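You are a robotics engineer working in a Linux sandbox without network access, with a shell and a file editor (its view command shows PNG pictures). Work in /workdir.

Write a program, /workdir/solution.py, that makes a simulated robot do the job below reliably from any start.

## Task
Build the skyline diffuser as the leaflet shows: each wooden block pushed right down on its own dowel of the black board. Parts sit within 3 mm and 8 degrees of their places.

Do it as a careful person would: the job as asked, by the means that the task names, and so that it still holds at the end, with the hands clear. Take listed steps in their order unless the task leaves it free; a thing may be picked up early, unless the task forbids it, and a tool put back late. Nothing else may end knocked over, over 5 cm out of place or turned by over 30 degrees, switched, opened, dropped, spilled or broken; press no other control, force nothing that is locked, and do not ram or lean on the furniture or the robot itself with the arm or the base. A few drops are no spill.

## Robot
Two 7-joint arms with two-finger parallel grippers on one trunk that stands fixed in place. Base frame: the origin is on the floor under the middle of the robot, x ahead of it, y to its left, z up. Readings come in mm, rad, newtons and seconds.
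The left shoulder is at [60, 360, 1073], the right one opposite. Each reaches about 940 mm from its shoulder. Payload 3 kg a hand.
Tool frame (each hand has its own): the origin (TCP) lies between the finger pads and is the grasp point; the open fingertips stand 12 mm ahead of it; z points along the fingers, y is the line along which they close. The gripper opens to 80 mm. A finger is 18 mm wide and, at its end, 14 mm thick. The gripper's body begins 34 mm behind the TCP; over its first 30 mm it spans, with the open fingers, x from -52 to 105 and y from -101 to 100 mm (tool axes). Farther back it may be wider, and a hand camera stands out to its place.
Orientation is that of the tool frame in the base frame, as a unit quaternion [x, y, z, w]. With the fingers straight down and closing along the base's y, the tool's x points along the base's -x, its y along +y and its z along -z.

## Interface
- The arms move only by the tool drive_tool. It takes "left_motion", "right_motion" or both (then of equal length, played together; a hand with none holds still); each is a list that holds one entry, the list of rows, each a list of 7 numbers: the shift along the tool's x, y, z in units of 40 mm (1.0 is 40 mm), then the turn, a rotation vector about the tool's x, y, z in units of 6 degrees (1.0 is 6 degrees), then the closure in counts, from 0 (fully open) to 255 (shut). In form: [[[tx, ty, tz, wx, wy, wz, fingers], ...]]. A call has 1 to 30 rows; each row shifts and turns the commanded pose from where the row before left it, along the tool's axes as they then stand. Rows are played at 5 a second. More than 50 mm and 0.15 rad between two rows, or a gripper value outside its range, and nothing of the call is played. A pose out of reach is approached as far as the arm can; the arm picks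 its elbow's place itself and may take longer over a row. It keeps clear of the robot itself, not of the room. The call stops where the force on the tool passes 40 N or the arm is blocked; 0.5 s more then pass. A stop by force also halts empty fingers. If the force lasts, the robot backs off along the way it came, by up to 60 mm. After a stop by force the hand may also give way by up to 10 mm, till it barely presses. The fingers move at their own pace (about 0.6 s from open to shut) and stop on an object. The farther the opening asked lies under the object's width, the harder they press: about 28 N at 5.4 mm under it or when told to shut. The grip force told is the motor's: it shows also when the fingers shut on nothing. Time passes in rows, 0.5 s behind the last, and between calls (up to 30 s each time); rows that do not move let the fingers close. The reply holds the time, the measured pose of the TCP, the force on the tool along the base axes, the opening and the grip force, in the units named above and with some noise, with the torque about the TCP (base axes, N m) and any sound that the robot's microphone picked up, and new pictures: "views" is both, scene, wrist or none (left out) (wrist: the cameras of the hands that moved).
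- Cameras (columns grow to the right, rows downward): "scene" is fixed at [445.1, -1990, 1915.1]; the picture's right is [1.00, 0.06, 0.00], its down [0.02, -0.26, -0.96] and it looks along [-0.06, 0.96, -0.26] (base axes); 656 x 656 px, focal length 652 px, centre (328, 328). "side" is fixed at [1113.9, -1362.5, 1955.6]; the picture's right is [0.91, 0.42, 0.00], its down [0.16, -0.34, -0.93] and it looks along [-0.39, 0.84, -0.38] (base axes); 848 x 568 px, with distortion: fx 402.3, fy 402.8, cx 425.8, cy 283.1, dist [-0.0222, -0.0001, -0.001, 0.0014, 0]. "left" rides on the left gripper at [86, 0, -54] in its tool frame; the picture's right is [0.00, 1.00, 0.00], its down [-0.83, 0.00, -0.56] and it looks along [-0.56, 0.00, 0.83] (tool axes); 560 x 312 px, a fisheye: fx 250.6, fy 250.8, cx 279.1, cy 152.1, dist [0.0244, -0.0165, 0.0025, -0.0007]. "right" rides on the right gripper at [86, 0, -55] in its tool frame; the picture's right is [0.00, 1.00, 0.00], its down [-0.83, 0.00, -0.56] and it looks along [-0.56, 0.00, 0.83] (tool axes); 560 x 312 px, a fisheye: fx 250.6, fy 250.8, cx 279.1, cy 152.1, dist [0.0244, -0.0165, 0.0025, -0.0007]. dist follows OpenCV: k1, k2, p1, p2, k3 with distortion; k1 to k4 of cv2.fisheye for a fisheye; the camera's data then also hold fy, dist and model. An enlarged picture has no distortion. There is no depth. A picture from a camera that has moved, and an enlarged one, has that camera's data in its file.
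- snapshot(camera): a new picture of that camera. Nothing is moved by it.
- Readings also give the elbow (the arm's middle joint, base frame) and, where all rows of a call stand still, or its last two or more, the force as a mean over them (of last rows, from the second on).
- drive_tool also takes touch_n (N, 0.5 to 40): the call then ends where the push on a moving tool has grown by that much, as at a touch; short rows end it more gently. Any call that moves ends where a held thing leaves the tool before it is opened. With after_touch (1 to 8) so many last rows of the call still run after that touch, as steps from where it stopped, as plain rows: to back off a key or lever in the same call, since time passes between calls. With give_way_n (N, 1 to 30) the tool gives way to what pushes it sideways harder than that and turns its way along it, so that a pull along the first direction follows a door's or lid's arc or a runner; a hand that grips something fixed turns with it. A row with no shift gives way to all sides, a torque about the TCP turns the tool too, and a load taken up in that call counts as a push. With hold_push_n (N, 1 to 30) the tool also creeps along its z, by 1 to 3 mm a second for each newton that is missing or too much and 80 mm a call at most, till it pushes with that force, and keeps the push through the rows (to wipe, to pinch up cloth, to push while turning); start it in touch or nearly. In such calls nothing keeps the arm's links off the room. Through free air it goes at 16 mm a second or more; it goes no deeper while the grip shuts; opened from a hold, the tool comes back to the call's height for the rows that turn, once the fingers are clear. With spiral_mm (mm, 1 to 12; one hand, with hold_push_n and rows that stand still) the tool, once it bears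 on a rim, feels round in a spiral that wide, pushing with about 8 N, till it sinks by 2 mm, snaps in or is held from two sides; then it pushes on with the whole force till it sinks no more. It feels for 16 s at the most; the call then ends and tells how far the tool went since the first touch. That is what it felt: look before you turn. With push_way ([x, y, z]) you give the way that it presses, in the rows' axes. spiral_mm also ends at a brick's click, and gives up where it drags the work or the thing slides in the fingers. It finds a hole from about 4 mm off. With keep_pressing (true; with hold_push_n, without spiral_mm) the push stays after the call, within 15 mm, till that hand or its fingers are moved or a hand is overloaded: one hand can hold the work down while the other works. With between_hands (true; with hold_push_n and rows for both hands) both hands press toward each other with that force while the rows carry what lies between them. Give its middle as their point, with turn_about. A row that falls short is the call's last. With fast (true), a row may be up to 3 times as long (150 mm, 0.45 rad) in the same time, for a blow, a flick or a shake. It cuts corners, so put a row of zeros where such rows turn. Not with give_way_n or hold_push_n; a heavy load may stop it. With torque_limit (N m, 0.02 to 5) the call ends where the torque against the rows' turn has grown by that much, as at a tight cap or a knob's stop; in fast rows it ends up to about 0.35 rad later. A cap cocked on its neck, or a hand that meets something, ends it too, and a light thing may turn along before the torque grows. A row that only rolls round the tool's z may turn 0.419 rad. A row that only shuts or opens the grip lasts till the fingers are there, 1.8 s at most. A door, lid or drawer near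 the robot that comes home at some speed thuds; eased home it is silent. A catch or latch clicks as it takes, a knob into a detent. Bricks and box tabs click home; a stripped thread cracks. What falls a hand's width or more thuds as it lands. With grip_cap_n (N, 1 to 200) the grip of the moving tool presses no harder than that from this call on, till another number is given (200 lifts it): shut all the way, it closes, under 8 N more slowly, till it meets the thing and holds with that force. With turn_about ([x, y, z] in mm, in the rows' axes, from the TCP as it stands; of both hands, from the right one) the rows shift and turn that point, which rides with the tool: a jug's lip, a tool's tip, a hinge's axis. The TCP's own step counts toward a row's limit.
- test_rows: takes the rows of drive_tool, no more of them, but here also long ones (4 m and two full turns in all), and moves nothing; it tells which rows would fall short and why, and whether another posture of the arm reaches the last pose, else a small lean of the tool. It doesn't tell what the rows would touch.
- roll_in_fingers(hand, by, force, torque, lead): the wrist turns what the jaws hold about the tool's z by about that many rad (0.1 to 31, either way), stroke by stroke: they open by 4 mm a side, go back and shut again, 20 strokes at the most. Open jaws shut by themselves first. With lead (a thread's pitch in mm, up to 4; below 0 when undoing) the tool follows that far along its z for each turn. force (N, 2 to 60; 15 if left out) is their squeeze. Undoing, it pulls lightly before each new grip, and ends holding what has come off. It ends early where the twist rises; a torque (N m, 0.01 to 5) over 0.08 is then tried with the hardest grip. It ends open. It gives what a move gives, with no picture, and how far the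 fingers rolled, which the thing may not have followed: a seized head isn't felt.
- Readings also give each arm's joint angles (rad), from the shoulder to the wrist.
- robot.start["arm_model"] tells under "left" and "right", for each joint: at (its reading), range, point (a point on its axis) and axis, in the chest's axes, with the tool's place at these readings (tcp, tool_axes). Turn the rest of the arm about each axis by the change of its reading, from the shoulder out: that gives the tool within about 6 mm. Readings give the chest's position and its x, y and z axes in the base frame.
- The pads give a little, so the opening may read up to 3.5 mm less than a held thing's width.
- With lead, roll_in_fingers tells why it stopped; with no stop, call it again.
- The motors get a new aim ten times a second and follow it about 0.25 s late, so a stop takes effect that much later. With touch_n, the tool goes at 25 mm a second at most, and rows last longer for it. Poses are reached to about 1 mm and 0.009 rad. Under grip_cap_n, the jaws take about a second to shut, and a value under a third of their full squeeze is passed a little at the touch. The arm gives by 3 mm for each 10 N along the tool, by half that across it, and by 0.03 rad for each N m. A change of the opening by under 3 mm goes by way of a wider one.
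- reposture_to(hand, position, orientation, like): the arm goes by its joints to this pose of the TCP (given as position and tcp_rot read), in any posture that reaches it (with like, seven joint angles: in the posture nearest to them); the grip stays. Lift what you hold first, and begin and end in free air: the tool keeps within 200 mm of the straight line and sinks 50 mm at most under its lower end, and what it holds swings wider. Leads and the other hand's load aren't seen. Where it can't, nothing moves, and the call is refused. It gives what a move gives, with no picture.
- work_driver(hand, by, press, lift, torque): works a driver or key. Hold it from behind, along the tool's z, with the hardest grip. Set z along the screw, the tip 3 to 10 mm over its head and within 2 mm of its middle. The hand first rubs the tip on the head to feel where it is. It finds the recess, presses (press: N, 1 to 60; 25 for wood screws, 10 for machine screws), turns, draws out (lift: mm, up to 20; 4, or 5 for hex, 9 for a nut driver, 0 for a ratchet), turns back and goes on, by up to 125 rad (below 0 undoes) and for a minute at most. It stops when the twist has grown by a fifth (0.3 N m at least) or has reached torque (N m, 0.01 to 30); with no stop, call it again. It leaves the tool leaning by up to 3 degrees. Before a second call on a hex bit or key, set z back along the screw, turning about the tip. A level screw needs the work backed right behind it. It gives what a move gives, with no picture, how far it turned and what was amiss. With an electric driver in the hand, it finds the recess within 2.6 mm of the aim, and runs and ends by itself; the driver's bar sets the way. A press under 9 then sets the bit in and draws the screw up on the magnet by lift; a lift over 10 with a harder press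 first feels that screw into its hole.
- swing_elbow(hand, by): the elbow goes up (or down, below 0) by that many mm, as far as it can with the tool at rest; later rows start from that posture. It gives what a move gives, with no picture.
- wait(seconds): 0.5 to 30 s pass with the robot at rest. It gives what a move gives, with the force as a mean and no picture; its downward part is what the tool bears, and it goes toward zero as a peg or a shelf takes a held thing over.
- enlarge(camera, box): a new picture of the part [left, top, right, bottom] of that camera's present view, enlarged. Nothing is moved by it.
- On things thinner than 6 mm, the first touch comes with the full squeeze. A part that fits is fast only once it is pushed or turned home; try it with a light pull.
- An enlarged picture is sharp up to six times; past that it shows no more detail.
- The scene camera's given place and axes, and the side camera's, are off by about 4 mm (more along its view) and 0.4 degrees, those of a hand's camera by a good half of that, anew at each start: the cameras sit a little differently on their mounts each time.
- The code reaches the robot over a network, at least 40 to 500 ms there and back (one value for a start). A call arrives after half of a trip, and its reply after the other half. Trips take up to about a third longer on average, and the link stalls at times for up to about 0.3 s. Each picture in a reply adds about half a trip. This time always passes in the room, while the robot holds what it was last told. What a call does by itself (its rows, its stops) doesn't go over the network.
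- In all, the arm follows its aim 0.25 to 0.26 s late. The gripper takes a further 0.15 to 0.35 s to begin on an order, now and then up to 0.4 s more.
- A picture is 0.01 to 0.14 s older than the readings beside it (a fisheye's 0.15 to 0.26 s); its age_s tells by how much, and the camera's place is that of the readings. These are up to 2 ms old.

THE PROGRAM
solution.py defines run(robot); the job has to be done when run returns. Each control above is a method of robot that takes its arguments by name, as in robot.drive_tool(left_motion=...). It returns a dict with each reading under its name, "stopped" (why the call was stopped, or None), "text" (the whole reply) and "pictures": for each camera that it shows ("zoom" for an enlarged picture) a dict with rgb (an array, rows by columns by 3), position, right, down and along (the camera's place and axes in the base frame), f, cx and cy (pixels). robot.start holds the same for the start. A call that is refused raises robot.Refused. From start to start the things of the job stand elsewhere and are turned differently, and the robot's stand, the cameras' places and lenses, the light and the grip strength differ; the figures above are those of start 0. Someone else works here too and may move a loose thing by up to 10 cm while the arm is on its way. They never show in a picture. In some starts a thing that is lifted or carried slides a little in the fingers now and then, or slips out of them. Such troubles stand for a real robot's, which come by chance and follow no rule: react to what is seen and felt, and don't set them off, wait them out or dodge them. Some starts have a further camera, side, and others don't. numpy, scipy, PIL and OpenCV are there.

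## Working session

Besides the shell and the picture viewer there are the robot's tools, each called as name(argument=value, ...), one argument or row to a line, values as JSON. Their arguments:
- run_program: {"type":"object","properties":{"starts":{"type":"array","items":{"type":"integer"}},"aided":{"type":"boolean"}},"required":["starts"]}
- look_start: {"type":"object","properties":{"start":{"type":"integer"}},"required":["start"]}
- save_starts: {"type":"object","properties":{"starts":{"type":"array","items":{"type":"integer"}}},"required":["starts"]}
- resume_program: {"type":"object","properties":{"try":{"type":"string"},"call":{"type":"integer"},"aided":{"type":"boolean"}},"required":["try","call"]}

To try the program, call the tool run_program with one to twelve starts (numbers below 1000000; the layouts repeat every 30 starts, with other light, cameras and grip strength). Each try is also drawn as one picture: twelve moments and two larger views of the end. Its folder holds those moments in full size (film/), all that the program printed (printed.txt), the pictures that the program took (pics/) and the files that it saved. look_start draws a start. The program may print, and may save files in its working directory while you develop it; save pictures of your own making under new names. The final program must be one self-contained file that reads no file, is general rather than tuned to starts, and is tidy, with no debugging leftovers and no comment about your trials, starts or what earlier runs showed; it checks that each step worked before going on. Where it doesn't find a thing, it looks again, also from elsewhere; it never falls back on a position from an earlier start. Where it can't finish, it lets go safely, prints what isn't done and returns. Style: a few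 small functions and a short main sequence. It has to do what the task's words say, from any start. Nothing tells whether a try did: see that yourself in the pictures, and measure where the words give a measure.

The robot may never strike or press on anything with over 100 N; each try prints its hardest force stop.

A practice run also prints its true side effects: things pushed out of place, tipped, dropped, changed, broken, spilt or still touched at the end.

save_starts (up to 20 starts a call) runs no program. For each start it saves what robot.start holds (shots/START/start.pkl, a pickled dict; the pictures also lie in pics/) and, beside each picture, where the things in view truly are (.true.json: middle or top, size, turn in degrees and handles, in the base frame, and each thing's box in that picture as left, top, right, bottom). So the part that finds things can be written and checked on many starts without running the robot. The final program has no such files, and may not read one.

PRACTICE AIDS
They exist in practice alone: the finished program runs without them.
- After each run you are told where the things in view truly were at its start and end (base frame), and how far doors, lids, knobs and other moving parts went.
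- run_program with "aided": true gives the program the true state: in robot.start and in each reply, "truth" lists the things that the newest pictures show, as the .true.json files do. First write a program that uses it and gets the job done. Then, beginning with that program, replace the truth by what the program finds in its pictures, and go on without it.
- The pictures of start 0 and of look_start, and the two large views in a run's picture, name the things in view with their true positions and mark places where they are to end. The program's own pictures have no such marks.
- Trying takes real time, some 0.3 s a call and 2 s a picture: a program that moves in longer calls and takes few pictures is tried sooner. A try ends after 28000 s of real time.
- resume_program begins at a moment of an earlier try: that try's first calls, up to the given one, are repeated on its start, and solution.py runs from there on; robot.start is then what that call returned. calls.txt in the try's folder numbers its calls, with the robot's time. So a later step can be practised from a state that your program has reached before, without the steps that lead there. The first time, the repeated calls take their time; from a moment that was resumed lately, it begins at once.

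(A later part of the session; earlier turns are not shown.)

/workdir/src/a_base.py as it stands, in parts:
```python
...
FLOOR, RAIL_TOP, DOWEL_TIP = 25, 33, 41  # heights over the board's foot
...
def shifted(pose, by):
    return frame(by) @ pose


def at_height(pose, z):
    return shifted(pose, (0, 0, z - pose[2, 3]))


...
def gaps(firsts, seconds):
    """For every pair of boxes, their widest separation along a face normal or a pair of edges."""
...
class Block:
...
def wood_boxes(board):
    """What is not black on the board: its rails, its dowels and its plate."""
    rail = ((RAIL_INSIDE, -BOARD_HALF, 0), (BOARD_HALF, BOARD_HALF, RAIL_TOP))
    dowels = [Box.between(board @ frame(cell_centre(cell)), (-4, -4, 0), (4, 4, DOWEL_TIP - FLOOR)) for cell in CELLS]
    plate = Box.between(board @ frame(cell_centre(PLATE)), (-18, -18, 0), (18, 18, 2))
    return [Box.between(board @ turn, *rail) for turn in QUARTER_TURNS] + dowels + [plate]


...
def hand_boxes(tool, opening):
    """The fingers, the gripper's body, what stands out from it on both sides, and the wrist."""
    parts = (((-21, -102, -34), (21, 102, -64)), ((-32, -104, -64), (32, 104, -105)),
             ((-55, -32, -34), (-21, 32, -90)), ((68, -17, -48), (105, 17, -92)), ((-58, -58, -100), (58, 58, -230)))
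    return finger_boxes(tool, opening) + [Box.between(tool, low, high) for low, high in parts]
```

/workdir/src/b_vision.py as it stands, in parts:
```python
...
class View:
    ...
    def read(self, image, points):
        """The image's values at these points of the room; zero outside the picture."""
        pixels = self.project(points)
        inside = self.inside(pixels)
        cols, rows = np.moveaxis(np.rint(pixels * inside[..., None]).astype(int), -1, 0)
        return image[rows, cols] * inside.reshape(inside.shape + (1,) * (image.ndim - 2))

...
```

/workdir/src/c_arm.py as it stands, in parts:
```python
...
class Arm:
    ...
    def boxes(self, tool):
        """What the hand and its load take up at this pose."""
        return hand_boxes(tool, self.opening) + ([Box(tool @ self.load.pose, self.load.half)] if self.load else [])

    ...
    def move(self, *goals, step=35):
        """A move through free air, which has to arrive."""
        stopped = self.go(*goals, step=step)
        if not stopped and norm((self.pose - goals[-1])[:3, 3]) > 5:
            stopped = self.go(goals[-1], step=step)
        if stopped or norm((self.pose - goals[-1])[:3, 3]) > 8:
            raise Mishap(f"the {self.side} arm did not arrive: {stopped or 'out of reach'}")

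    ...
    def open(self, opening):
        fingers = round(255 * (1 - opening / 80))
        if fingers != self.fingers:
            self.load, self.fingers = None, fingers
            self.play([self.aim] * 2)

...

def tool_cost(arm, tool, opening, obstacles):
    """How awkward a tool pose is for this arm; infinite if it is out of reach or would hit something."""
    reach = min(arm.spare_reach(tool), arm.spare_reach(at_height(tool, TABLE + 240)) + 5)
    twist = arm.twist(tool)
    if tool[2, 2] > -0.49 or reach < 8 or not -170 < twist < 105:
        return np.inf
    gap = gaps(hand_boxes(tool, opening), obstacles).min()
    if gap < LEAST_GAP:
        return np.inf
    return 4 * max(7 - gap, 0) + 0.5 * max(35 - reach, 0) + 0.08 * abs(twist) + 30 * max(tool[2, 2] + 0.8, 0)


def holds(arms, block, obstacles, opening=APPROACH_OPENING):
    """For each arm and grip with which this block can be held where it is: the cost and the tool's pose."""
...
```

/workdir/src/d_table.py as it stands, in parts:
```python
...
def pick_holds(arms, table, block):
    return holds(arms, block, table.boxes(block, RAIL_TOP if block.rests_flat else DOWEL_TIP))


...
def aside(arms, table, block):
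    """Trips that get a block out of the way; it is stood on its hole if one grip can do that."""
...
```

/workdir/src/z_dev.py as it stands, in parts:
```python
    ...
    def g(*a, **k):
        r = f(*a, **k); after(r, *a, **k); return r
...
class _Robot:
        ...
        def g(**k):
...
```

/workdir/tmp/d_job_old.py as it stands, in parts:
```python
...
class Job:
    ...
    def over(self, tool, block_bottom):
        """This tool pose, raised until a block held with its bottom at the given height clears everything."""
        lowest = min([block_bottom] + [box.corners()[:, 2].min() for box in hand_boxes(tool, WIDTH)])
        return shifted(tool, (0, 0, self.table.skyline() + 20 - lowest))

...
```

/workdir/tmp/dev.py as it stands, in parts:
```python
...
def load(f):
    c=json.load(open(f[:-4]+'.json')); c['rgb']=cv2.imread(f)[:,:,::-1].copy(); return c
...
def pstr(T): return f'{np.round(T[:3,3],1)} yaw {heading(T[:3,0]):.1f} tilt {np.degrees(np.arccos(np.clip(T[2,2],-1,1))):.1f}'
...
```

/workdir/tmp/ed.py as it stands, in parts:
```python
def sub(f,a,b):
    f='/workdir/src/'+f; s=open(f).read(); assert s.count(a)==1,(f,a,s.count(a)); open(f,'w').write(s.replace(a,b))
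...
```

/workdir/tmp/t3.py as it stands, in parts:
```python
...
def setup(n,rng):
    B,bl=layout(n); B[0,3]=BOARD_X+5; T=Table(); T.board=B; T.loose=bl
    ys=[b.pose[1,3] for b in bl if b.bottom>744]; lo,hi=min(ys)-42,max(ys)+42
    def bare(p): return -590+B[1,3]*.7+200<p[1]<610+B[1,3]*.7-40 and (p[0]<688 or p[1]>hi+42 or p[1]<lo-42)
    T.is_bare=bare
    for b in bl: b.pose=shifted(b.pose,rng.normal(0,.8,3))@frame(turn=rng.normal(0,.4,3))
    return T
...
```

```bash
cd /workdir; cat src/e_job.py src/z_dev.py
```

```text
# ---------------------------------------------------------------- the work

# Where the left hand looks from, as x, y, yaw and lean; the right hand's places are their mirror images.
FIRST_LOOKS = [(735, 90, 0, -5), (735, 290, 0, -5), (735, 490, 0, -5)]
MORE_LOOKS = [(760, 520, -75, 0), (760, 200, -75, 0), (740, 120, 60, 0), (740, 400, 60, 0)]
CLEARANCE = 16
HALF_ON = 7  # a block that stands no prouder than this has its dowel in its hole


class Job:
    def __init__(self, robot):
        self.arms = [Arm(robot, side) for side in SIDES]
        self.table = Table()
        self.calibrated = False
        self.origin = None  # where the block in hand came from
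        self.setbacks = 0  # mishaps since a block was last seated

    # ------------------------------------------------------------ getting about

    def park(self, arm):
        home = pointing_down((660, 490 * SIDES[arm.side], TABLE + 320))
        if norm((arm.aim - home)[:3, 3]) > 20:
            arm.move(arm.rise(TABLE + 220), home)

    def take_turn(self, arm):
        """Get the other arm out of this one's way, and this one into a posture in which it reaches well."""
        for other in self.arms:
            if other is not arm:
                self.park(other)
        if arm.wound_up:
            self.park(arm)
            arm.unwind()

    def clear_height(self, arm, start, end):
        """How high the tool has to go between two poses: with a load as low as is safe, else over everything."""
        poses = [start] + arm.between(start, end, 25)
        moving, fixed = [box for pose in poses for box in arm.boxes(at_height(pose, 0))], FURNITURE[:1] + self.table.boxes()
        bottoms, tops = [box.corners()[:, 2].min() for box in moving], [box.corners()[:, 2].max() for box in fixed]
        near = gaps(moving, [box.column() for box in fixed]) < (CLEARANCE if arm.load else np.inf)
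        return np.subtract.outer(tops, bottoms).T[near].max() + CLEARANCE

    def retreat(self, arm):
        arm.move(arm.rise(self.clear_height(arm, arm.aim, arm.aim)), step=25)

    def travel(self, arm, tool):
        """Go up as far as needed, and across to above this tool pose."""
        height = max(self.clear_height(arm, arm.aim, tool), tool[2, 3] + 20)
        arm.move(arm.rise(height), at_height(tool, max(height, arm.aim[2, 3])), at_height(tool, height), step=30)

    def let_go(self, arm, opening):
        arm.open(opening)
        self.retreat(arm)

    # ------------------------------------------------------------ getting ready

    def look_around(self, stands):
        views = []
        for arm in self.arms:
            self.take_turn(arm)
            arm.open(80)
            side = SIDES[arm.side]
            for x, y, yaw, lean in stands:
                arm.move(arm.rise(TABLE + 220), pointing_down((x, y * side, TABLE + 330), yaw * side, lean))
                views.append(arm.look())
        return views

    def survey(self):
        """Find the board and the blocks on the table; after a setback, from more sides."""
        self.table.views = self.look_around(FIRST_LOOKS + MORE_LOOKS * (self.setbacks > 1))
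        self.table.find_board()
        self.table.find_resting_blocks()

    def look_closer(self):
        """Seek the blocks that are still missing, and inspect those that lie or have turned up anew."""
        table = self.table
        if any(map(table.missing, HEIGHT)):
            table.views += self.look_around(MORE_LOOKS * (self.setbacks <= 1))
            table.find_resting_blocks()
            table.find_other_blocks()
        for block in [block for block in table.loose if not block.sure and (self.setbacks or not block.stands)]:
            self.inspect(block)
        for block in table.loose:
            block.sure = True

    def inspect(self, block):
        place, views = block.pose[:3, 3], []
        arm = min(self.arms, key=lambda arm: norm(arm.shoulder - place))
        self.take_turn(arm)
        for yaw in (-75, 0, 75):
            tool = pointing_down((0, 0, 0), heading(place - arm.shoulder) + yaw, 10)
            tool = arm.within_reach(shifted(tool, place - apply(tool @ arm.camera.place, (0, 0, 300))))
            tool = at_height(tool, max(tool[2, 3], self.table.skyline() + 40))
            arm.move(arm.rise(tool[2, 3]), tool)
            views.append(arm.look(80))
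        self.table.examine(views, block)

    def draw_board_near(self):
        """Slide the board toward the robot by its near rail, since the far dowels are out of reach."""
        table, board = self.table, self.table.board
        ahead = [b for b in table.loose if abs(b.pose[1, 3] - board[1, 3]) < 150 and b.pose[0, 3] < board[0, 3]]
        way = max([BOARD_X] + [block.pose[0, 3] + 170 for block in ahead]) - board[0, 3]
        arm = self.arms[0 if board[1, 3] > 0 else 1]
        facing = min((board @ turn for turn in QUARTER_TURNS), key=lambda pose: abs(heading(pose[:3, 0])))
        grip = facing @ pointing_down((-(BOARD_HALF + RAIL_INSIDE) / 2, 0, FLOOR + 13), -90 * SIDES[arm.side])
        if way > -25 or gaps(hand_boxes(grip, 34), FURNITURE + [b.box for b in table.blocks()]).min() < 3:
            return False
        self.take_turn(arm)
        arm.open(34)
        self.travel(arm, grip)
        if arm.feel_down(shifted(grip, (0, 0, 15))) > 4 or arm.feel_down(grip, 5, 4, 3) > 4:
            raise Mishap("the hand met something at the board's rail")
        arm.move(shifted(arm.aim, (0, 0, 1.5)))
        arm.shut(grip_cap_n=6)
        arm.shut(grip_cap_n=200)
        if not 12 < arm.opening < 20:
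            raise Mishap("the board's rail was missed")
        arm.go(shifted(arm.aim, (way, 0, 0)), step=12)
        table.board = shifted(board, ((arm.pose - grip)[0, 3], 0, 0))
        self.let_go(arm, 34)
        return True

    def calibrate(self, arm):
        """Find how the camera really sits on the hand, from pictures of the board from several sides."""
        table, views = self.table, []
        self.take_turn(arm)
        arm.open(80)
        for yaw, lean, back, z in ((-65, 0, 20, 160), (0, 25, 70, 150), (-20, -15, -10, 190), (50, 0, 20, 160)):
            stand = level(table.board[:3, 3], yaw * SIDES[arm.side]) @ pointing_down((-back, 0, z), 0, lean)
            arm.move(arm.rise(TABLE + 160), arm.within_reach(stand))
            views.append(arm.look(150))
        arm.camera.correction = np.eye(4)
        board, share = fit_board(views, table.board, table.seated, [block.box for block in table.loose],
                                 (6, 5, 4, 3, 2, 1.5, 1, 1, 1), camera_slack=(3, 3, 4, 0.4, 0.4, 0.4))
        if share < 0.7:
            arm.camera.correction = np.eye(4)
            raise Mishap("a camera could not be calibrated on the board")
        table.board = board

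    def free_hands(self):
        """Put back what a hand still holds, and get both hands open and clear."""
        for arm in self.arms:
            if arm.load:
                self.set_down(arm, self.origin)
            if arm.fingers == 255:
                arm.open(APPROACH_OPENING)
            arm.go(arm.rise(TABLE + 220), step=25)

    def get_ready(self):
        self.free_hands()
        self.survey()
        if self.draw_board_near() or not self.calibrated:
            for arm in self.arms * (not self.calibrated):
                self.calibrate(arm)
            self.calibrated = True
            self.survey()
        self.look_closer()

    # ------------------------------------------------------------ one block's trip

    def choose(self, kind):
        """The best trip that the arm can follow; after setbacks, one farther down the list."""
        feasible = []
        for trip in itertools.islice(possible_trips(self.arms, self.table, kind), 60):
            self.take_turn(trip.arm)
            over_pick, over_put = at_height(trip.pick, TABLE + 220), at_height(trip.put, TABLE + 220)
            if trip.arm.can_follow(over_pick, trip.pick, over_pick, over_put, trip.put):
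                feasible.append(trip)
            if len(feasible) > 2 * max(self.setbacks - 2, 0):
                break
        if not feasible:
            raise Mishap(f"no way was found to handle a {kind} block")
        return feasible[-1]

    def pick(self, trip):
        """Look at the block from close by and grip it."""
        arm, block = trip.arm, trip.block
        block.sure = False
        arm.open(APPROACH_OPENING)
        self.travel(arm, trip.pick)
        view = arm.look()
        if self.table.confirm(view, block) and shows_hole(view, block, 1, self.table.boxes(block, FLOOR)):
            raise Mishap(f"the {block.kind} block is the wrong way up")
        arm.move(at_height(trip.pick, arm.aim[2, 3]))
        if arm.feel_down(trip.pick) > 3:
            raise Mishap("the hand met something beside the block")
        if not self.table.confirm(arm.look(160), block):
            raise Mishap(f"the {block.kind} block is not between the fingers")
        arm.shut()
        if not 36 < arm.opening < 43:
            raise Mishap(f"the {block.kind} block was not gripped")
        arm.load, self.origin = Block(block.kind, inv(arm.pose) @ block.pose), block.pose
        arm.load.pose[1, 3] = 0
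        self.table.loose.remove(block)

    def measure_load(self, arm):
        """Look at how the block now sits in the fingers; returns that picture, and whether it was recognised."""
        view = arm.look(160)
        pose, share = held_pose(view, arm.load)
        if share > 0.6:
            arm.load.pose = pose
        return view, share > 0.6

    def set_down(self, arm, goal):
        """Put the held block on the table in this pose, and let go."""
        self.travel(arm, goal @ inv(arm.load.pose))
        self.measure_load(arm)
        tool = goal @ inv(arm.load.pose)
        self.travel(arm, tool)
        if arm.feel_down(shifted(tool, (0, 0, 12))) > 5:
            raise Mishap("the block met something on its way down")
        arm.feel_down(tool, 15, 4, 3)
        self.table.loose.append(Block(arm.load.kind, shifted(goal, (arm.pose - tool)[:3, 3] * (1, 1, 0))))
        self.let_go(arm, APPROACH_OPENING)

    def aim_at(self, trip):
        """Look at the held block and the board together; returns the tool's pose with the block seated."""
        arm, table = trip.arm, self.table
        before_board = apply(level(table.board[:3, 3], heading(trip.put[:3, 1]) - 90), (-25, 0, 0))
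        self.travel(arm, shifted(trip.put, before_board - trip.put[:3, 3]))
        view, recognised = self.measure_load(arm)
        hiders = arm.boxes(view.tool)[-1:] + [block.box for block in table.loose]
        board, share = fit_board([view], table.board, table.seated, hiders)
        if share < 0.6 or not recognised:
            raise Mishap("the board is not where it was" if recognised else "the block sits askew in the fingers")
        table.board = board
        tools = [seated_block(board, trip.cell).pose @ turn @ inv(arm.load.pose) for turn in QUARTER_TURNS]
        tool = min(tools, key=lambda tool: norm(turn_between(tool, trip.put)))
        if gaps(hand_boxes(tool, WIDTH), table.boxes(board_top=RAIL_TOP)).min() < -2 or arm.spare_reach(tool) < 0:
            raise Mishap("the block has slid too far in the fingers")
        return tool

    def lower(self, arm, tool, cell, spread):
        """Feel the held block over its dowel, trying on a ring around the aim as well; tells whether it went on."""
        beside = [HEIGHT[CELLS[other]] for other in self.table.seated if np.abs(np.subtract(other, cell)).max() == 1]
        self.travel(arm, tool)
        arm.feel_down(shifted(tool, (0, 0, max([DOWEL_TIP - FLOOR] + beside) + 5)))
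        ring = [apply(level((0, 0, 0), yaw), (spread, 0, 0)) for yaw in (180, 0, 60, 240, 120, 300)]
        proud = arm.feel_down(tool, 5, 8, 4)
        for nudge in ring if spread else ring[:1]:
            if proud > HALF_ON:
                arm.move(arm.rise(arm.pose[2, 3] + 4), at_height(shifted(tool, nudge), arm.pose[2, 3] + 4))
                proud = arm.feel_down(shifted(tool, nudge), 5, 8, 4)
        return proud <= HALF_ON

    def seat(self, trip):
        """Push the held block right down on its dowel, let go, and see that it is down."""
        arm, cell = trip.arm, trip.cell
        if not any(self.lower(arm, self.aim_at(trip), cell, spread) for spread in (0, 2, 3.5)):
            raise Mishap(f"a {trip.block.kind} block would not go on its dowel")
        arm.push_down(15)
        self.table.seated.add(cell)
        self.let_go(arm, RELEASE_OPENING)
        if not self.table.is_seated([arm.look()], cell):
            self.table.seated.remove(cell)
            raise Mishap(f"a {trip.block.kind} block does not look right down")
        self.setbacks = 0

    def add_block(self, kind):
        """Make trips until one more block of this kind is on the board."""
        for _ in range(12):
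            trip = self.choose(kind)
            self.pick(trip)
            if trip.cell:
                return self.seat(trip)
            self.set_down(trip.arm, trip.goal)
        raise Mishap(f"no {kind} block could be brought to its dowel")

    def build(self):
        for kind in HEIGHT:
            while self.table.open_cells(kind):
                self.add_block(kind)
        for arm in self.arms:
            self.park(arm)

    def give_up(self):
        """Lower whatever is still held until it rests, let go, and tell what is left to do."""
        for arm in self.arms:
            if arm.load:
                arm.feel_down(at_height(arm.aim, TABLE), force=4)
            arm.open(APPROACH_OPENING)
            arm.go(arm.rise(TABLE + 260), step=25)
        left = [f"{len(self.table.open_cells(kind))} {kind}" for kind in HEIGHT if self.table.open_cells(kind)]
        print("Not done; blocks that are not on their dowels:", ", ".join(left) or "none")


def run(robot):
    job = Job(robot)
    while job.setbacks < 6:
        try:
            job.get_ready()
            job.build()
            print("All blocks are down on their dowels.")
            return
        except (Mishap, robot.Refused) as mishap:
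            print(f"Looking again, since {mishap}.")
            job.setbacks += 1
    job.give_up()


# ================= development wrapper (not part of the solution) =================
import time as _time, traceback as _tb, pickle as _pk, builtins as _bi
np.set_printoptions(precision=1, suppress=True, linewidth=170)
_LOG = []
def _log(*a):
    with open('log.txt', 'a') as f: f.write(' '.join(str(x) for x in a) + '\n')
def _p(T): return f'{np.round(T[:3,3],1)} y{heading(T[:3,0]):.1f} t{np.degrees(np.arccos(np.clip(abs(T[2,2]),-1,1))):.1f}'
_N = dict(calls=0, t=0, pic=0, t0=_time.time())
_VIEWS = []
def _wrap(owner, name, after):
    f = getattr(owner, name) if owner is not None else globals()[name]
    def g(*a, **k):
        r = f(*a, **k); after(r, *a, **k); return r
    if owner is None: globals()[name] = g
    else: setattr(owner, name, g)
class _Robot:
    def __init__(s, r): s.r = r; s.start = r.start; s.Refused = r.Refused
    def __getattr__(s, n):
        f = getattr(s.r, n)
        def g(**k):
            r = f(**k); _N['calls'] += 1; _N['t'] = r.get('t', _N['t'])
            extra = [l for l in r['text'].split('\n') if not l.startswith(('left_', 'right_', 'chest', 't:', 'left joints', 'right joints', 'stopped in', 'every row', 'stops so', 'truth'))]
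            if n == 'drive_tool':
                h = 'left' if 'left_motion' in k else 'right'
                _log(f"   c{_N['calls']} {_N['t']} {h[0]} {r[h+'_position']} F{r[h+'_force']} w{r[h+'_grip_width']} g{r[h+'_gripper_force']} j{np.round(r[h+'_joint angles'][:3],1)}", {a: b for a, b in k.items() if 'motion' not in a and a != 'push_way'} or '', ('STOP ' + r['stopped'][:110].replace('the force on the tool changed by as much as was asked','touch')[:90]) if r['stopped'] else '', extra or '')
            elif n == 'reposture_to': _log('REPOSTURE', r[k['hand'] + '_position'], r[k['hand'] + '_joint angles'], r['stopped'], extra)
            elif n == 'test_rows' and extra: _log(f"   c{_N['calls']} test", extra[0][:200])
            return r
        return g
def _look(v, arm, *a):
    v.n = _N['pic']; _N['pic'] += 1; v.meta = dict(n=v.n, given=v.given, cam=v.camera, hand=np.array([arm.opening])); _VIEWS.append(v.meta); _log(f"   c{_N['calls']} look #{v.n} {arm.side[0]}")
_wrap(Arm, 'look', _look)
def _overlay(v, things, name):
    im = np.clip((v.rgb / 255) ** .8 * 275, 0, 255).astype('u1')
    for shape, pose, hid in things:
        pts, _ = outline(v, shape, pose, hid)
        for p in v.project(apply(pose, pts))[::2]: cv2.circle(im, tuple(int(x * 16) for x in p), 10, (0, 255, 0), -1, cv2.LINE_AA, 4)
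    cv2.imwrite(f'v{v.n:03d}_{name}.jpg', im[:, :, ::-1])
def _scene(t): return [(b.shape, b.pose, t.boxes(b)) for b in t.loose] + [(board_shape(CELLS.keys() - t.seated), t.board, [b.box for b in t.blocks()])]
def _list(t): return f'{len(t.loose)} + {len(t.seated)} ' + '; '.join(f'{b.kind} {_p(b.pose)}' for b in t.loose)
def _surv(r, t, *a):
    _log('SURVEY board', _p(t.board), _list(t))
    for v in t.views: _overlay(v, _scene(t), 'survey')
_wrap(Table, 'find_resting_blocks', _surv)
_wrap(Table, 'find_other_blocks', _surv)
_wrap(None, 'fit_board', lambda r, views, board, *a, **k: _log('  board', _p(r[0]), 'share %.2f' % r[1], 'moved', (r[0] - board)[:2, 3]))
_wrap(Job, 'calibrate', lambda r, j, arm: _log('CALIB', arm.side, arm.camera.correction[:3, 3], np.round(turn_between(np.eye(4), arm.camera.correction), 2).tolist()))
_wrap(Job, 'choose', lambda t, *a: _log('TRIP', t.arm.side, t.block.kind, _p(t.block.pose), '->', t.cell or _p(t.goal), 'cost %.0f' % t.cost, 'pick', _p(t.pick), 'put', _p(t.put), 'cpu', round(_time.process_time())))
_confirm = Table.confirm
def _conf(t, v, b):
    v.meta['held'] = ('close', b.kind, b.pose, [(x.pose, x.half) for x in t.boxes(b, FLOOR)]); r = None
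    try: r = _confirm(t, v, b); return r
    finally:
        _log('  close', r, _p(b.pose), 'share %.2f' % fit([v], b.shape, b.pose, (.1,)*6, t.boxes(b, FLOOR), (1,))[1], 'own %.2f plain %.2f' % agreement([v], b, t.boxes(b, FLOOR))); _overlay(v, _scene(t), 'close')
Table.confirm = _conf
def _meas(r, v, load):
    held = load.pose
    _log('  held', r[0][:3, 3], 'change', (r[0] - held)[:3, 3], held[:3,:3] @ turn_between(held, r[0]), 'share %.2f' % r[1]); _overlay(v, [(load.shape, v.tool @ r[0], [])], 'held')
    v.meta['held'] = ('held', load.kind, held, r[0])
_wrap(None, 'held_pose', _meas)
def _seated(r, t, views, cell):
    _log('  seated?', cell, r)
    if len(views) == 1: views[0].meta['held'] = ('seat', cell, t.board, set(t.seated)); _overlay(views[0], [(seated_block(t.board, cell).shape, seated_block(t.board, cell).pose, [])], 'seat')
_wrap(Table, 'is_seated', _seated)
def _hole(r, v, b, end, h):
    if r or (r is not None and not b.stands): _log('  hole?', v.n, b.kind, _p(b.pose), end, r)
def _exam(r, t, views, b):
    _log('EXAMINED', b.kind, _p(b.pose), '->', len(t.loose), t.loose and (t.loose[-1].kind, _p(t.loose[-1].pose), t.loose[-1].pose[:3, 2].round(1)))
    for v in views: _overlay(v, _scene(t), 'exam')
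_wrap(Table, 'examine', _exam)
_wrap(None, 'shows_hole', _hole)
_init = Mishap.__init__
def _truth(tag):
    r = _N.get('robot')
    if r is None or 'truth' not in r.start: return None
    th = r.snapshot(camera='scene')['truth']; _N['calls'] += 1
    th = th if isinstance(th, list) else list(th.values())
    bd = [t for t in th if 'board' in t['name']]
    if bd: _N['bd'] = bd[0]
    bd = _N['bd']; B = level((*bd['centre'][:2], TABLE), bd['yaw'] + 90); ok = set(); rest = []; worst = 0
    for t in th:
        k = t['name'].split()[0]
        if k not in HEIGHT: continue
        d, c = min((norm(seated_block(B, c).pose[:3, 3] - t['centre']), c) for c in CELLS if CELLS[c] == k)
        if d < 3 and t['tilt'] < 6 and abs(wrap(t['yaw'] - bd['yaw'], 90)) < 6: ok.add(c); worst = max(worst, d)
        else: rest.append(f"{k} {[int(x) for x in t['centre']]} y{t['yaw']:.0f} t{t['tilt']:.0f}")
    _log(tag, 'TRUE board', bd['centre'][:2], bd['yaw'] + 90, 'seated', len(ok), 'worst %.1f' % worst, '; '.join(rest))
    return len(ok), round(float(worst), 1), round(_time.time() - _N['t0'])
def _dump(): _pk.dump([dict({k: x for k, x in m.items() if k != 'cam'}, corr=m['cam'].correction, place=m['cam'].place, grey=m['cam'].grey) for m in _VIEWS], open('views.pkl', 'wb'))
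def _mis(s, *a): _init(s, *a); _dump(); _log('MISHAP', *a); _truth(' ')
Mishap.__init__ = _mis
_run = run
def run(robot):
    t0 = _time.process_time()
    _N['robot'] = robot; _truth('START')
    try: _run(_Robot(robot))
    except Exception: _log(_tb.format_exc()); print(_tb.format_exc()[-600:])
    finally:
        _log('cpu', round(_time.process_time() - t0), 'peak MB', __import__('resource').getrusage(0).ru_maxrss // 1024); print('END', _truth('END'))
        _dump()
```

```bash
cd /workdir; for f in ed dev dig t3 t13 t14 settle x_drop; do echo "#### $f"; cat tmp/$f.py; done
```

```text
#### ed
def sub(f,a,b):
    f='/workdir/src/'+f; s=open(f).read(); assert s.count(a)==1,(f,a,s.count(a)); open(f,'w').write(s.replace(a,b))
def cut(f,a,b,new):
    f='/workdir/src/'+f; s=open(f).read(); assert s.count(a)==1,(f,a,s.count(a)); i=s.index(a); j=s.index(b,i+1) if b else len(s); open(f,'w').write(s[:i]+new+s[j:])
A,B,C,D,J,Z='a_base.py','b_vision.py','c_arm.py','d_table.py','e_job.py','z_dev.py'
#### dev
import sys, json, glob, re, time, pickle, numpy as np, cv2
src=''.join(open(f).read() for f in sorted(glob.glob('/workdir/src/[a-f]_*.py')))
exec(compile(src,'src','exec'))
np.set_printoptions(precision=1,suppress=True,linewidth=150)
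def load(f):
    c=json.load(open(f[:-4]+'.json')); c['rgb']=cv2.imread(f)[:,:,::-1].copy(); return c
class Run:
    def __init__(s,run):
        s.dir=run if '/' in run else '/workdir/runs/'+run
        s.meta=pickle.load(open(s.dir+'/views.pkl','rb')); s.files=sorted(glob.glob(s.dir+'/pics/*zoom.png'),key=lambda f:int(f.split('/')[-1].split('_')[0]))
        s.log=open(s.dir+'/log.txt').read().split('\n'); s.cams={}
        s.side={int(m[1]):m[2] for l in s.log if (m:=re.search(r'look #(\d+) (\w)',l))}
    def view(s,n):
        m=s.meta[n]; k=s.side[n]
        if k not in s.cams: c=s.cams[k]=Camera(m['place']); c.correction=m['corr']; c.grey=m['grey']
        v=View(load(s.files[n]),s.cams[k],float(m['hand'][0])); v.held=m.get('held'); return v
    def truths(s):
        out=[]
        for i,l in enumerate(s.log):
            if (m:=re.search(r'TRUE board \[([-\d.]+), ([-\d.]+)\] ([-\d.]+)',l)):
                B=level((float(m[1]),float(m[2]),TABLE),float(m[3]))
                bl=[Block(k,level((int(x),int(y),int(z)+(.5 if k in('orange','teal') else 0)),int(w))@frame(turn=(0,int(t),0))) for k,x,y,z,w,t in re.findall(r'(\w+) \[(-?\d+), (-?\d+), (-?\d+)\] y(-?\d+) t(\d+)',l)]
                out.append((i,B,bl))
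        return out
def errors(found,true):
    out=[]
    for t in true:
        c=[b for b in found if b.kind==t.kind]
        b=min(c,key=lambda b:norm((b.pose-t.pose)[:3,3])) if c else None
        d=(b.pose-t.pose)[:3,3] if b else np.full(3,99.)
        out.append((t.kind[0],t.pose[:2,3].astype(int),d,wrap(heading(b.pose[:3,0])-heading(t.pose[:3,0]),90) if b else 0))
    return out
def report(found,true,lim=1.8):
    e=errors(found,true); return f'n={len(found)}/{len(true)} '+'; '.join(f'{k}{p} {d} {w:.0f}' for k,p,d,w in e if norm(d)>lim or abs(w)>3)
def draw(view,things,scale=1,labels=False):
    im=np.clip(view.rgb*1.25,0,255).astype('u1')
    if labels:
        im=im//3
        for k,c in zip(HEIGHT,((255,255,150),(255,100,0),(150,40,160),(0,200,200))): im[view.paint[k]]=c
    im=cv2.resize(im,None,fx=scale,fy=scale,interpolation=cv2.INTER_CUBIC)
    for shape,pose,hid in things:
        pts,_=outline(view,shape,pose,hid)
        for p in view.project(apply(pose,pts)): cv2.circle(im,tuple(int(v) for v in ((p+.5)*scale-.5)*16),8,(0,255,0),-1,cv2.LINE_AA,4)
    return im[:,:,::-1]
def grid(ims,cols,f='/workdir/tmp/a.png'):
    ims=list(ims)+[ims[0]*0]*(-len(ims)%cols); cv2.imwrite(f,np.vstack([np.hstack(ims[i:i+cols]) for i in range(0,len(ims),cols)]))
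def pstr(T): return f'{np.round(T[:3,3],1)} yaw {heading(T[:3,0]):.1f} tilt {np.degrees(np.arccos(np.clip(T[2,2],-1,1))):.1f}'
def layout(n):
    d=json.load(open(glob.glob(f'/workdir/shots/{n}/pics/*scene*.true.json')[0])); th=d['things']
    b=[t for t in th if 'board' in t['name']][0]
    return level((*b['centre'][:2],TABLE),b['yaw']+90),[Block(k,level((*t['centre'][:2],t['foot_top_z'][0]+HEIGHT[k]/2),t['yaw'])) for t in th if (k:=t['name'].split()[0]) in HEIGHT]
class FakeArm(Arm):
    def __init__(s,side): s.side=side; s.shoulder=np.array([60,360*SIDES[side],1073.]); s.load=None; s.opening=50
ARMS=[FakeArm(s) for s in SIDES]
def state(R,line):
    """the table as it truly was at the last TRUE line before this log line (tilts are only rough)"""
    i,B,bl=[t for t in R.truths() if t[0]<=line][-1]; T=Table(); T.board=B; T.loose=bl
    for l in R.log[:i]:
        if (m:=re.match(r'  seated\? \((\d), (\d)\) True',l)): T.seated.add((int(m[1]),int(m[2])))
    return T
#### dig
import sys,re
# digest of mishaps: dig.py RUN [context lines]
run=sys.argv[1]; n=int(sys.argv[2]) if len(sys.argv)>2 else 3
L=open(f'/workdir/runs/{run}/log.txt').read().split('\n')
def items(l): return set(re.findall(r'\w+ \[-?\d+, -?\d+, -?\d+\] y-?\d+ t\d+',l))
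def pos(s): return [int(x) for x in re.findall(r'-?\d+',s)]
prev=items(L[0]); trip=last=''
for i,l in enumerate(L):
    if l.startswith('TRIP'): trip=l
    if l.startswith('MISHAP'):
        print('---',i,re.sub(r' pick.*','',trip) if trip!=last else ''); last=trip
        for x in L[i-n:i+1]: print(re.sub(r'; the commanded.*| j\[[^]]*\]|STOP stopped in','',x)[:150])
        if 'TRUE' in L[i+1]:
            cur=items(L[i+1]); new=[c for c in cur if not any(c.split()[0]==p.split()[0] and max(abs(a-b) for a,b in zip(pos(c),pos(p)))<3 for p in prev)]
            print('  ',re.search(r'TRUE.*worst [\d.]+',L[i+1])[0],'NEW',new); prev=cur
    if l.startswith(('EXAMINED','REPOST','cpu','Traceback')): print(i,l[:200])
print('trips',sum(l.startswith('TRIP') for l in L))
#### t3
# offline planner simulation
exec(open('/workdir/tmp/dev.py').read())
class A(Arm):
    def __init__(s,side): s.side=side; s.shoulder=np.array([60,360*SIDES[side],1073.])
arms=[A(s) for s in SIDES]
def setup(n,rng):
    B,bl=layout(n); B[0,3]=BOARD_X+5; T=Table(); T.board=B; T.loose=bl
    ys=[b.pose[1,3] for b in bl if b.bottom>744]; lo,hi=min(ys)-42,max(ys)+42
    def bare(p): return -590+B[1,3]*.7+200<p[1]<610+B[1,3]*.7-40 and (p[0]<688 or p[1]>hi+42 or p[1]<lo-42)
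    T.is_bare=bare
    for b in bl: b.pose=shifted(b.pose,rng.normal(0,.8,3))@frame(turn=rng.normal(0,.4,3))
    return T
def sim(T,rng,verbose=False):
    extra=[];cost=0
    for kind in HEIGHT:
        while T.open_cells(kind):
            t=next(possible_trips(arms,T,kind),None)
            if t is None or len(extra)>15: return f'STUCK {kind} {extra}'
            T.loose.remove(t.block); cost=max(cost,t.cost)
            if t.cell: T.seated.add(t.cell)
            else: T.loose.append(Block(t.block.kind,t.goal)); extra.append(f'{kind[0]}:{t.block.kind[0]}{t.goal[:2,3].astype(int)}'+('' if t.goal[2,2]>.9 else 'L'))
            if verbose and (not t.cell): print('  ',t.arm.side,t.block.kind,pstr(t.block.pose),'pick',pstr(t.pick),'put',pstr(t.put),round(t.cost))
    return f'ok maxcost {cost:.0f} '+' '.join(extra)
if __name__=='__main__':
  for n in range(int(sys.argv[1]),30,2):
    rng=np.random.default_rng(n); t0=time.time(); print(n,sim(setup(n,rng),rng),round(time.time()-t0),flush=True)
#### t13
exec(open('/workdir/tmp/dev.py').read())
for run,line,ex,sv in (('015_start4',300,(78,79,80),range(64,78)),('015_start11',600,(91,92,93),None)):
    R=Run(run); T=state(R,line); b=[b for b in T.loose if not b.stands][0]
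    T.views=[R.view(n) for n in (sv or range(len(R.meta)-14,len(R.meta)))]
    T.examine([R.view(n) for n in ex],b); b=T.loose[-1]; print(run,pstr(b.pose),b.pose[:3,2])
    picks=pick_holds(ARMS,T,b); print(len(picks),'picks; free',len(T.free_places(b)), [p[:2].tolist() for p in T.free_places(b)[:30:2]])
    for k,(c,t) in sorted(picks.items(),key=lambda x:x[1][0])[:8]: print('  ',k[0].side,round(c),pstr(inv(b.pose)@t),'|',pstr(t))
    t0=time.time(); print(next(aside(ARMS,T,b),None),time.time()-t0)
#### t14
exec(open('/workdir/tmp/dev.py').read())
R=Run('015_start9'); T=state(R,500); b=[b for b in T.loose if not b.stands][0]; T.loose.remove(b)
T.views=[R.view(n) for n in range(len(R.meta)-14,len(R.meta))]
t0=time.time(); S=T.search(T.views,'cream'); solids=T.boxes(board_top=FLOOR); G=S.tumbled(solids); print(time.time()-t0)
tr=level((588,-25,791),0)@frame(turn=(0,-61,0))
for g in G+[tr,level((588,-25,791),0)@frame(turn=(0,61,0))]:
    blk=Block('cream',g); P,s=fit(T.views,blk.shape,g,ANY_TILT,solids); blk.pose=P
    print(pstr(g),'score %.1f'%S.scores(g[None,:3,3],g[None,:3,:3])[0],'->',pstr(P),'share %.2f'%s,np.round(agreement(T.views,blk,solids),2).tolist(),'gap %.1f'%gaps([blk.box],solids).min())
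ims=[]
for v,m in list(zip(T.views,S.maps))[:14]:
    c=v.project([588,-25,791]).astype(int)
    if not v.inside(c,20): continue
    im=cv2.copyMakeBorder(np.hstack([np.clip(v.rgb*1.2,0,255).astype('u1')[:,:,::-1]]),50,50,50,50,0)[c[1]:c[1]+100,c[0]:c[0]+100]
    mm=cv2.copyMakeBorder(np.dstack([(m*120+120).astype('u1')]*3),50,50,50,50,0)[c[1]:c[1]+100,c[0]:c[0]+100]
    ims.append(cv2.resize(np.vstack([im,mm]),None,fx=2,fy=2))
grid(ims,len(ims))
#### settle
# crude resting poses of blocks dropped on a part-built board -> tmp/tumbles.pkl
exec(open('/workdir/tmp/dev.py').read())
def settle(blk,solids,rng):
    near=[s for s in solids if s.half.max()>60 or norm((s.pose-blk.pose)[:2,3])<130]
    for it in range(260):
        s=[3,2,1,.5][it*4//260]; n=24
        c=[]
        for k in range(n):
            piv=blk.box.corners()[rng.integers(8)]*.7+.3*blk.pose[:3,3]
            c.append(frame(piv+rng.normal(0,s*.25,3)*(1,1,1)-(0,0,s*rng.random()*(k<6)))@frame(turn=rng.normal(0,s*1.5,3)*(1,1,.3)*(k>2))@frame(-piv)@blk.pose)
        g=gaps([Box(p,blk.half) for p in c],near).min(1)
        e=np.array([p[2,3]+.05*norm((p-blk.pose)[:2,3]) for p in c])+1e3*(g<0)
        if e.min()<blk.pose[2,3]: blk.pose=c[e.argmin()]
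    return blk
out=[]; seed=int(sys.argv[1]); rng=np.random.default_rng(seed)
for i in range(60):
    n=int(rng.integers(30)); B,bl=layout(n); B[0,3]=665
    order=sorted(CELLS,key=lambda c:HEIGHT[CELLS[c]]+rng.random()); k=int(rng.integers(15)); T=Table(); T.board=B; T.seated=set(order[:k]); kind=CELLS[order[k]]
    for c in order[:k+1]: bl.remove([b for b in bl if b.kind==CELLS[c]][0])
    T.loose=bl; solids=[FURNITURE[0],board_box(B,FLOOR)]+wood_boxes(B)+[b.box for b in T.blocks()]
    xy=apply(B,cell_centre(order[k]))[:2]+rng.normal(0,8,2) if i%3==0 else B[:2,3]+rng.uniform((-75,-130),(100,130))
    z=TABLE+HEIGHT[kind]/2+max([41]+[25+HEIGHT[CELLS[c]] for c in T.seated])+25
    blk=settle(Block(kind,level((*xy,z),heading(B[:3,0])+rng.normal(0,8))@frame(turn=rng.normal(0,12,3) if i%2 else rng.normal(0,50,3))),solids,rng)
    out.append((n,B,T.seated,[(b.kind,b.pose) for b in bl],kind,blk.pose))
pickle.dump(out,open(f'/workdir/tmp/tumbles{seed}.pkl','wb'))
print([f'{o[4][0]}{int(o[5][2,3])}/{int(np.degrees(np.arccos(o[5][2,2])))}' for o in out])
#### x_drop

# practice hook: let a carried block fall now and then
_play = Arm.play
_D = dict(rng=None, n=0)
def _dropping(arm, poses, **options):
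    if _D['rng'] is None: _D['rng'] = np.random.default_rng(int(abs(arm.robot.start['left_position'][0]) * 10) + SEED)
    rng = _D['rng']
    if arm.load and len(poses) > 3 and options.get('touch_n', 6) == 6 and 'hold_push_n' not in options and _D['n'] < 4 and rng.random() < P_DROP:
        k = int(rng.integers(max(1, len(poses) // 3), len(poses)))
        _D['n'] += 1
        poses = (poses + [poses[-1]] * 2)[:min(k + 2, 30)]
        if options: poses = poses[:k] + [poses[k - 1]] * 2
        rows = arm.rows(poses)
        for row in rows[k:]: row[6] = 90
        _log('FORCED DROP', arm.load.kind, 'at', (poses[k - 1] @ arm.load.pose)[:3, 3])
        arm.read(arm.robot.drive_tool(**{f'{arm.side}_motion': [rows]})); arm.aim = poses[-1]
        arm.fingers = 90; arm.load = None; arm.robot.wait(seconds=1)
        raise Mishap('a block was let fall')
    return _play(arm, poses, **options)
Arm.play = _dropping
SEED, P_DROP = 0, 0.08
```

```bash
cd /workdir; for r in runs/01[0-5]_*; do [ -f $r/log.txt ] && python3 - $r <<'E'
import sys,re
L=open(sys.argv[1]+'/log.txt').read().split('\n')
out=[]
grip=None
for i,l in enumerate(L):
    m=re.match(r'   c\d+ ([\d.]+) (\w) \[([-\d., ]+)\] F\[.*?\] w([\d.]+) g([\d.]+)',l)
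    if m:
        t=float(m[1]); p=[round(float(x)) for x in m[3].split(',')]; w=float(m[4]); g=float(m[5])
        if 36<w<43 and g>10:
            if grip is None: grip=(t,p); n=0
            n+=1
        elif grip is not None:
            if 'slipped' in L[i+1]: out.append(f'{t-grip[0]:.1f}s/{n} d={[a-b for a,b in zip(p,grip[1])]}')
            grip=None
print(sys.argv[1][5:],sum(l.startswith('TRIP') for l in L),out)
E
done
```

```text
010_start0 16 []
010_start15 0 []
010_start2 18 []
010_start8 22 []
011_start15 15 ['11.5s/4 d=[-8, -256, 91]']
012_start25 6 ['3.0s/1 d=[-45, -65, 53]']
012_start3 6 ['2.6s/1 d=[-56, 75, 53]', '3.8s/1 d=[-64, -88, 51]']
013_start15 22 ['1.9s/1 d=[-17, -34, 67]', '2.1s/1 d=[-2, -3, 122]', '2.1s/1 d=[-31, 30, 117]']
013_start19 24 []
013_start21 16 []
013_start23 16 []
013_start25 16 []
013_start3 22 ['2.8s/1 d=[-56, -80, 66]', '3.7s/1 d=[-96, 230, 73]', '2.6s/1 d=[-3, 78, 70]', '2.3s/1 d=[-2, 39, 73]', '3.2s/1 d=[-50, -78, 122]']
013_start5 15 []
014_start3 0 []
015_start10 23 []
015_start11 11 []
015_start16 22 []
015_start4 5 []
015_start6 26 ['2.5s/1 d=[-6, -96, 69]', '3.7s/1 d=[24, -187, 41]']
015_start7 19 []
015_start9 9 ['2.9s/1 d=[-110, -160, 53]']
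```

```bash
cd /workdir; export OMP_NUM_THREADS=1 OPENBLAS_NUM_THREADS=1; cp -r src tmp/src_0540
cat > tmp/e1.py <<'E'
exec(open('/workdir/tmp/ed.py').read())
sub(D,'''    return holds(arms, block, table.boxes(block, RAIL_TOP if block.rests_flat else DOWEL_TIP))''',
'''    if block.rests_flat:
        return holds(arms, block, table.boxes(block, RAIL_TOP))
    return holds(arms, block, table.boxes(block, FLOOR) + wood_boxes(table.board))''')
sub(C,'''def tool_cost(arm''','''def over(tool, z):
    """The pose at height z from which the fingers reach this one without moving along the line on which they close."""
    way = (0, 0, 1) - tool[2, 1] * tool[:3, 1]
    return shifted(tool, way * (z - tool[2, 3]) / way[2])


def tool_cost(arm''')
sub(C,'''    gap = gaps(hand_boxes(tool, opening), obstacles).min()
''','''    on_the_way = [over(tool, tool[2, 3] + up) for up in (25, 55, 90) if abs(tool[2, 1]) > 0.05]
    gap = min(gaps(hand_boxes(pose, opening), obstacles).min() for pose in [tool] + on_the_way)
''')
sub(J,"arm.move(at_height(trip.pick, arm.aim[2, 3]))","arm.move(over(trip.pick, arm.aim[2, 3]))")
E
python3 tmp/e1.py
cat > tmp/t15.py <<'E'
# planner on synthetic tumbles
exec(open('/workdir/tmp/t3.py').read().split("if __name__")[0])
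def case(o):
    n,B,seated,bl,kind,pose=o; T=setup(n,np.random.default_rng(0)); T.board=B; T.seated=set(seated); T.loose=[Block(k,p) for k,p in bl]; b=Block(kind,pose); T.loose.append(b); return T,b
if __name__=='__main__':
  k=sys.argv[1]; O=pickle.load(open(f'/workdir/tmp/tumbles{k}.pkl','rb')); ok=0
  for i,o in enumerate(O):
    if len(sys.argv)>2 and str(i) not in sys.argv[2:]: continue
    T,b=case(o); t0=time.time(); picks=pick_holds(arms,T,b); t=next(aside(arms,T,b),None) if picks else None
    if t: ok+=1
    else: print(k,i,b.kind,'seated',len(T.seated),pstr(inv(T.board)@b.pose),'flat' if b.rests_flat else '','picks',len(picks),round(time.time()-t0),flush=True)
  print('ok',ok)
E
(python3 tmp/t15.py 0 > tmp/o0 &  python3 tmp/t15.py 1 > tmp/o1; wait); cat tmp/o0 tmp/o1
```

```text
0 0 brown seated 9 [ 22.2 -46.9  87. ] yaw 11.3 tilt 93.7  picks 0 1
0 2 teal seated 14 [-137.3   54.    20.1] yaw 132.0 tilt 89.9 flat picks 0 0
0 21 teal seated 12 [128.5  86.   41.8] yaw 179.9 tilt 113.6  picks 0 0
0 23 teal seated 11 [-10.5 124.9  20. ] yaw -91.7 tilt 90.0 flat picks 0 0
0 28 cream seated 1 [64.2 41.  53.1] yaw 87.8 tilt 89.9  picks 0 2
0 34 brown seated 9 [68.3 31.7 75.6] yaw 175.4 tilt 140.1  picks 0 1
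0 44 orange seated 5 [111.5 123.3  20. ] yaw 44.9 tilt 90.0 flat picks 0 0
0 46 teal seated 14 [128.1 -23.   20.1] yaw 66.3 tilt 89.9 flat picks 0 0
0 48 orange seated 6 [28.7 27.  68.9] yaw -89.3 tilt 89.9  picks 0 2
0 53 orange seated 5 [122.7 114.5  20.1] yaw 5.1 tilt 90.1 flat picks 0 0
0 58 cream seated 0 [  86.5 -128.6   20. ] yaw 139.3 tilt 90.0 flat picks 0 0
ok 49
1 9 brown seated 7 [132.8  36.3  35.8] yaw -29.3 tilt 103.0  picks 0 1
1 11 orange seated 6 [  8.  138.4  20. ] yaw 81.9 tilt 90.1 flat picks 0 0
1 26 teal seated 11 [  36.5 -129.2   20. ] yaw -90.2 tilt 90.0 flat picks 0 0
1 34 cream seated 2 [-38.8  42.7  41.7] yaw 40.3 tilt 4.1  picks 0 2
1 40 teal seated 13 [ -0.9 128.1  20.1] yaw -93.6 tilt 90.1 flat picks 0 0
1 52 brown seated 8 [137.8 -84.7  20. ] yaw -22.7 tilt 90.0 flat picks 0 0
ok 54
```

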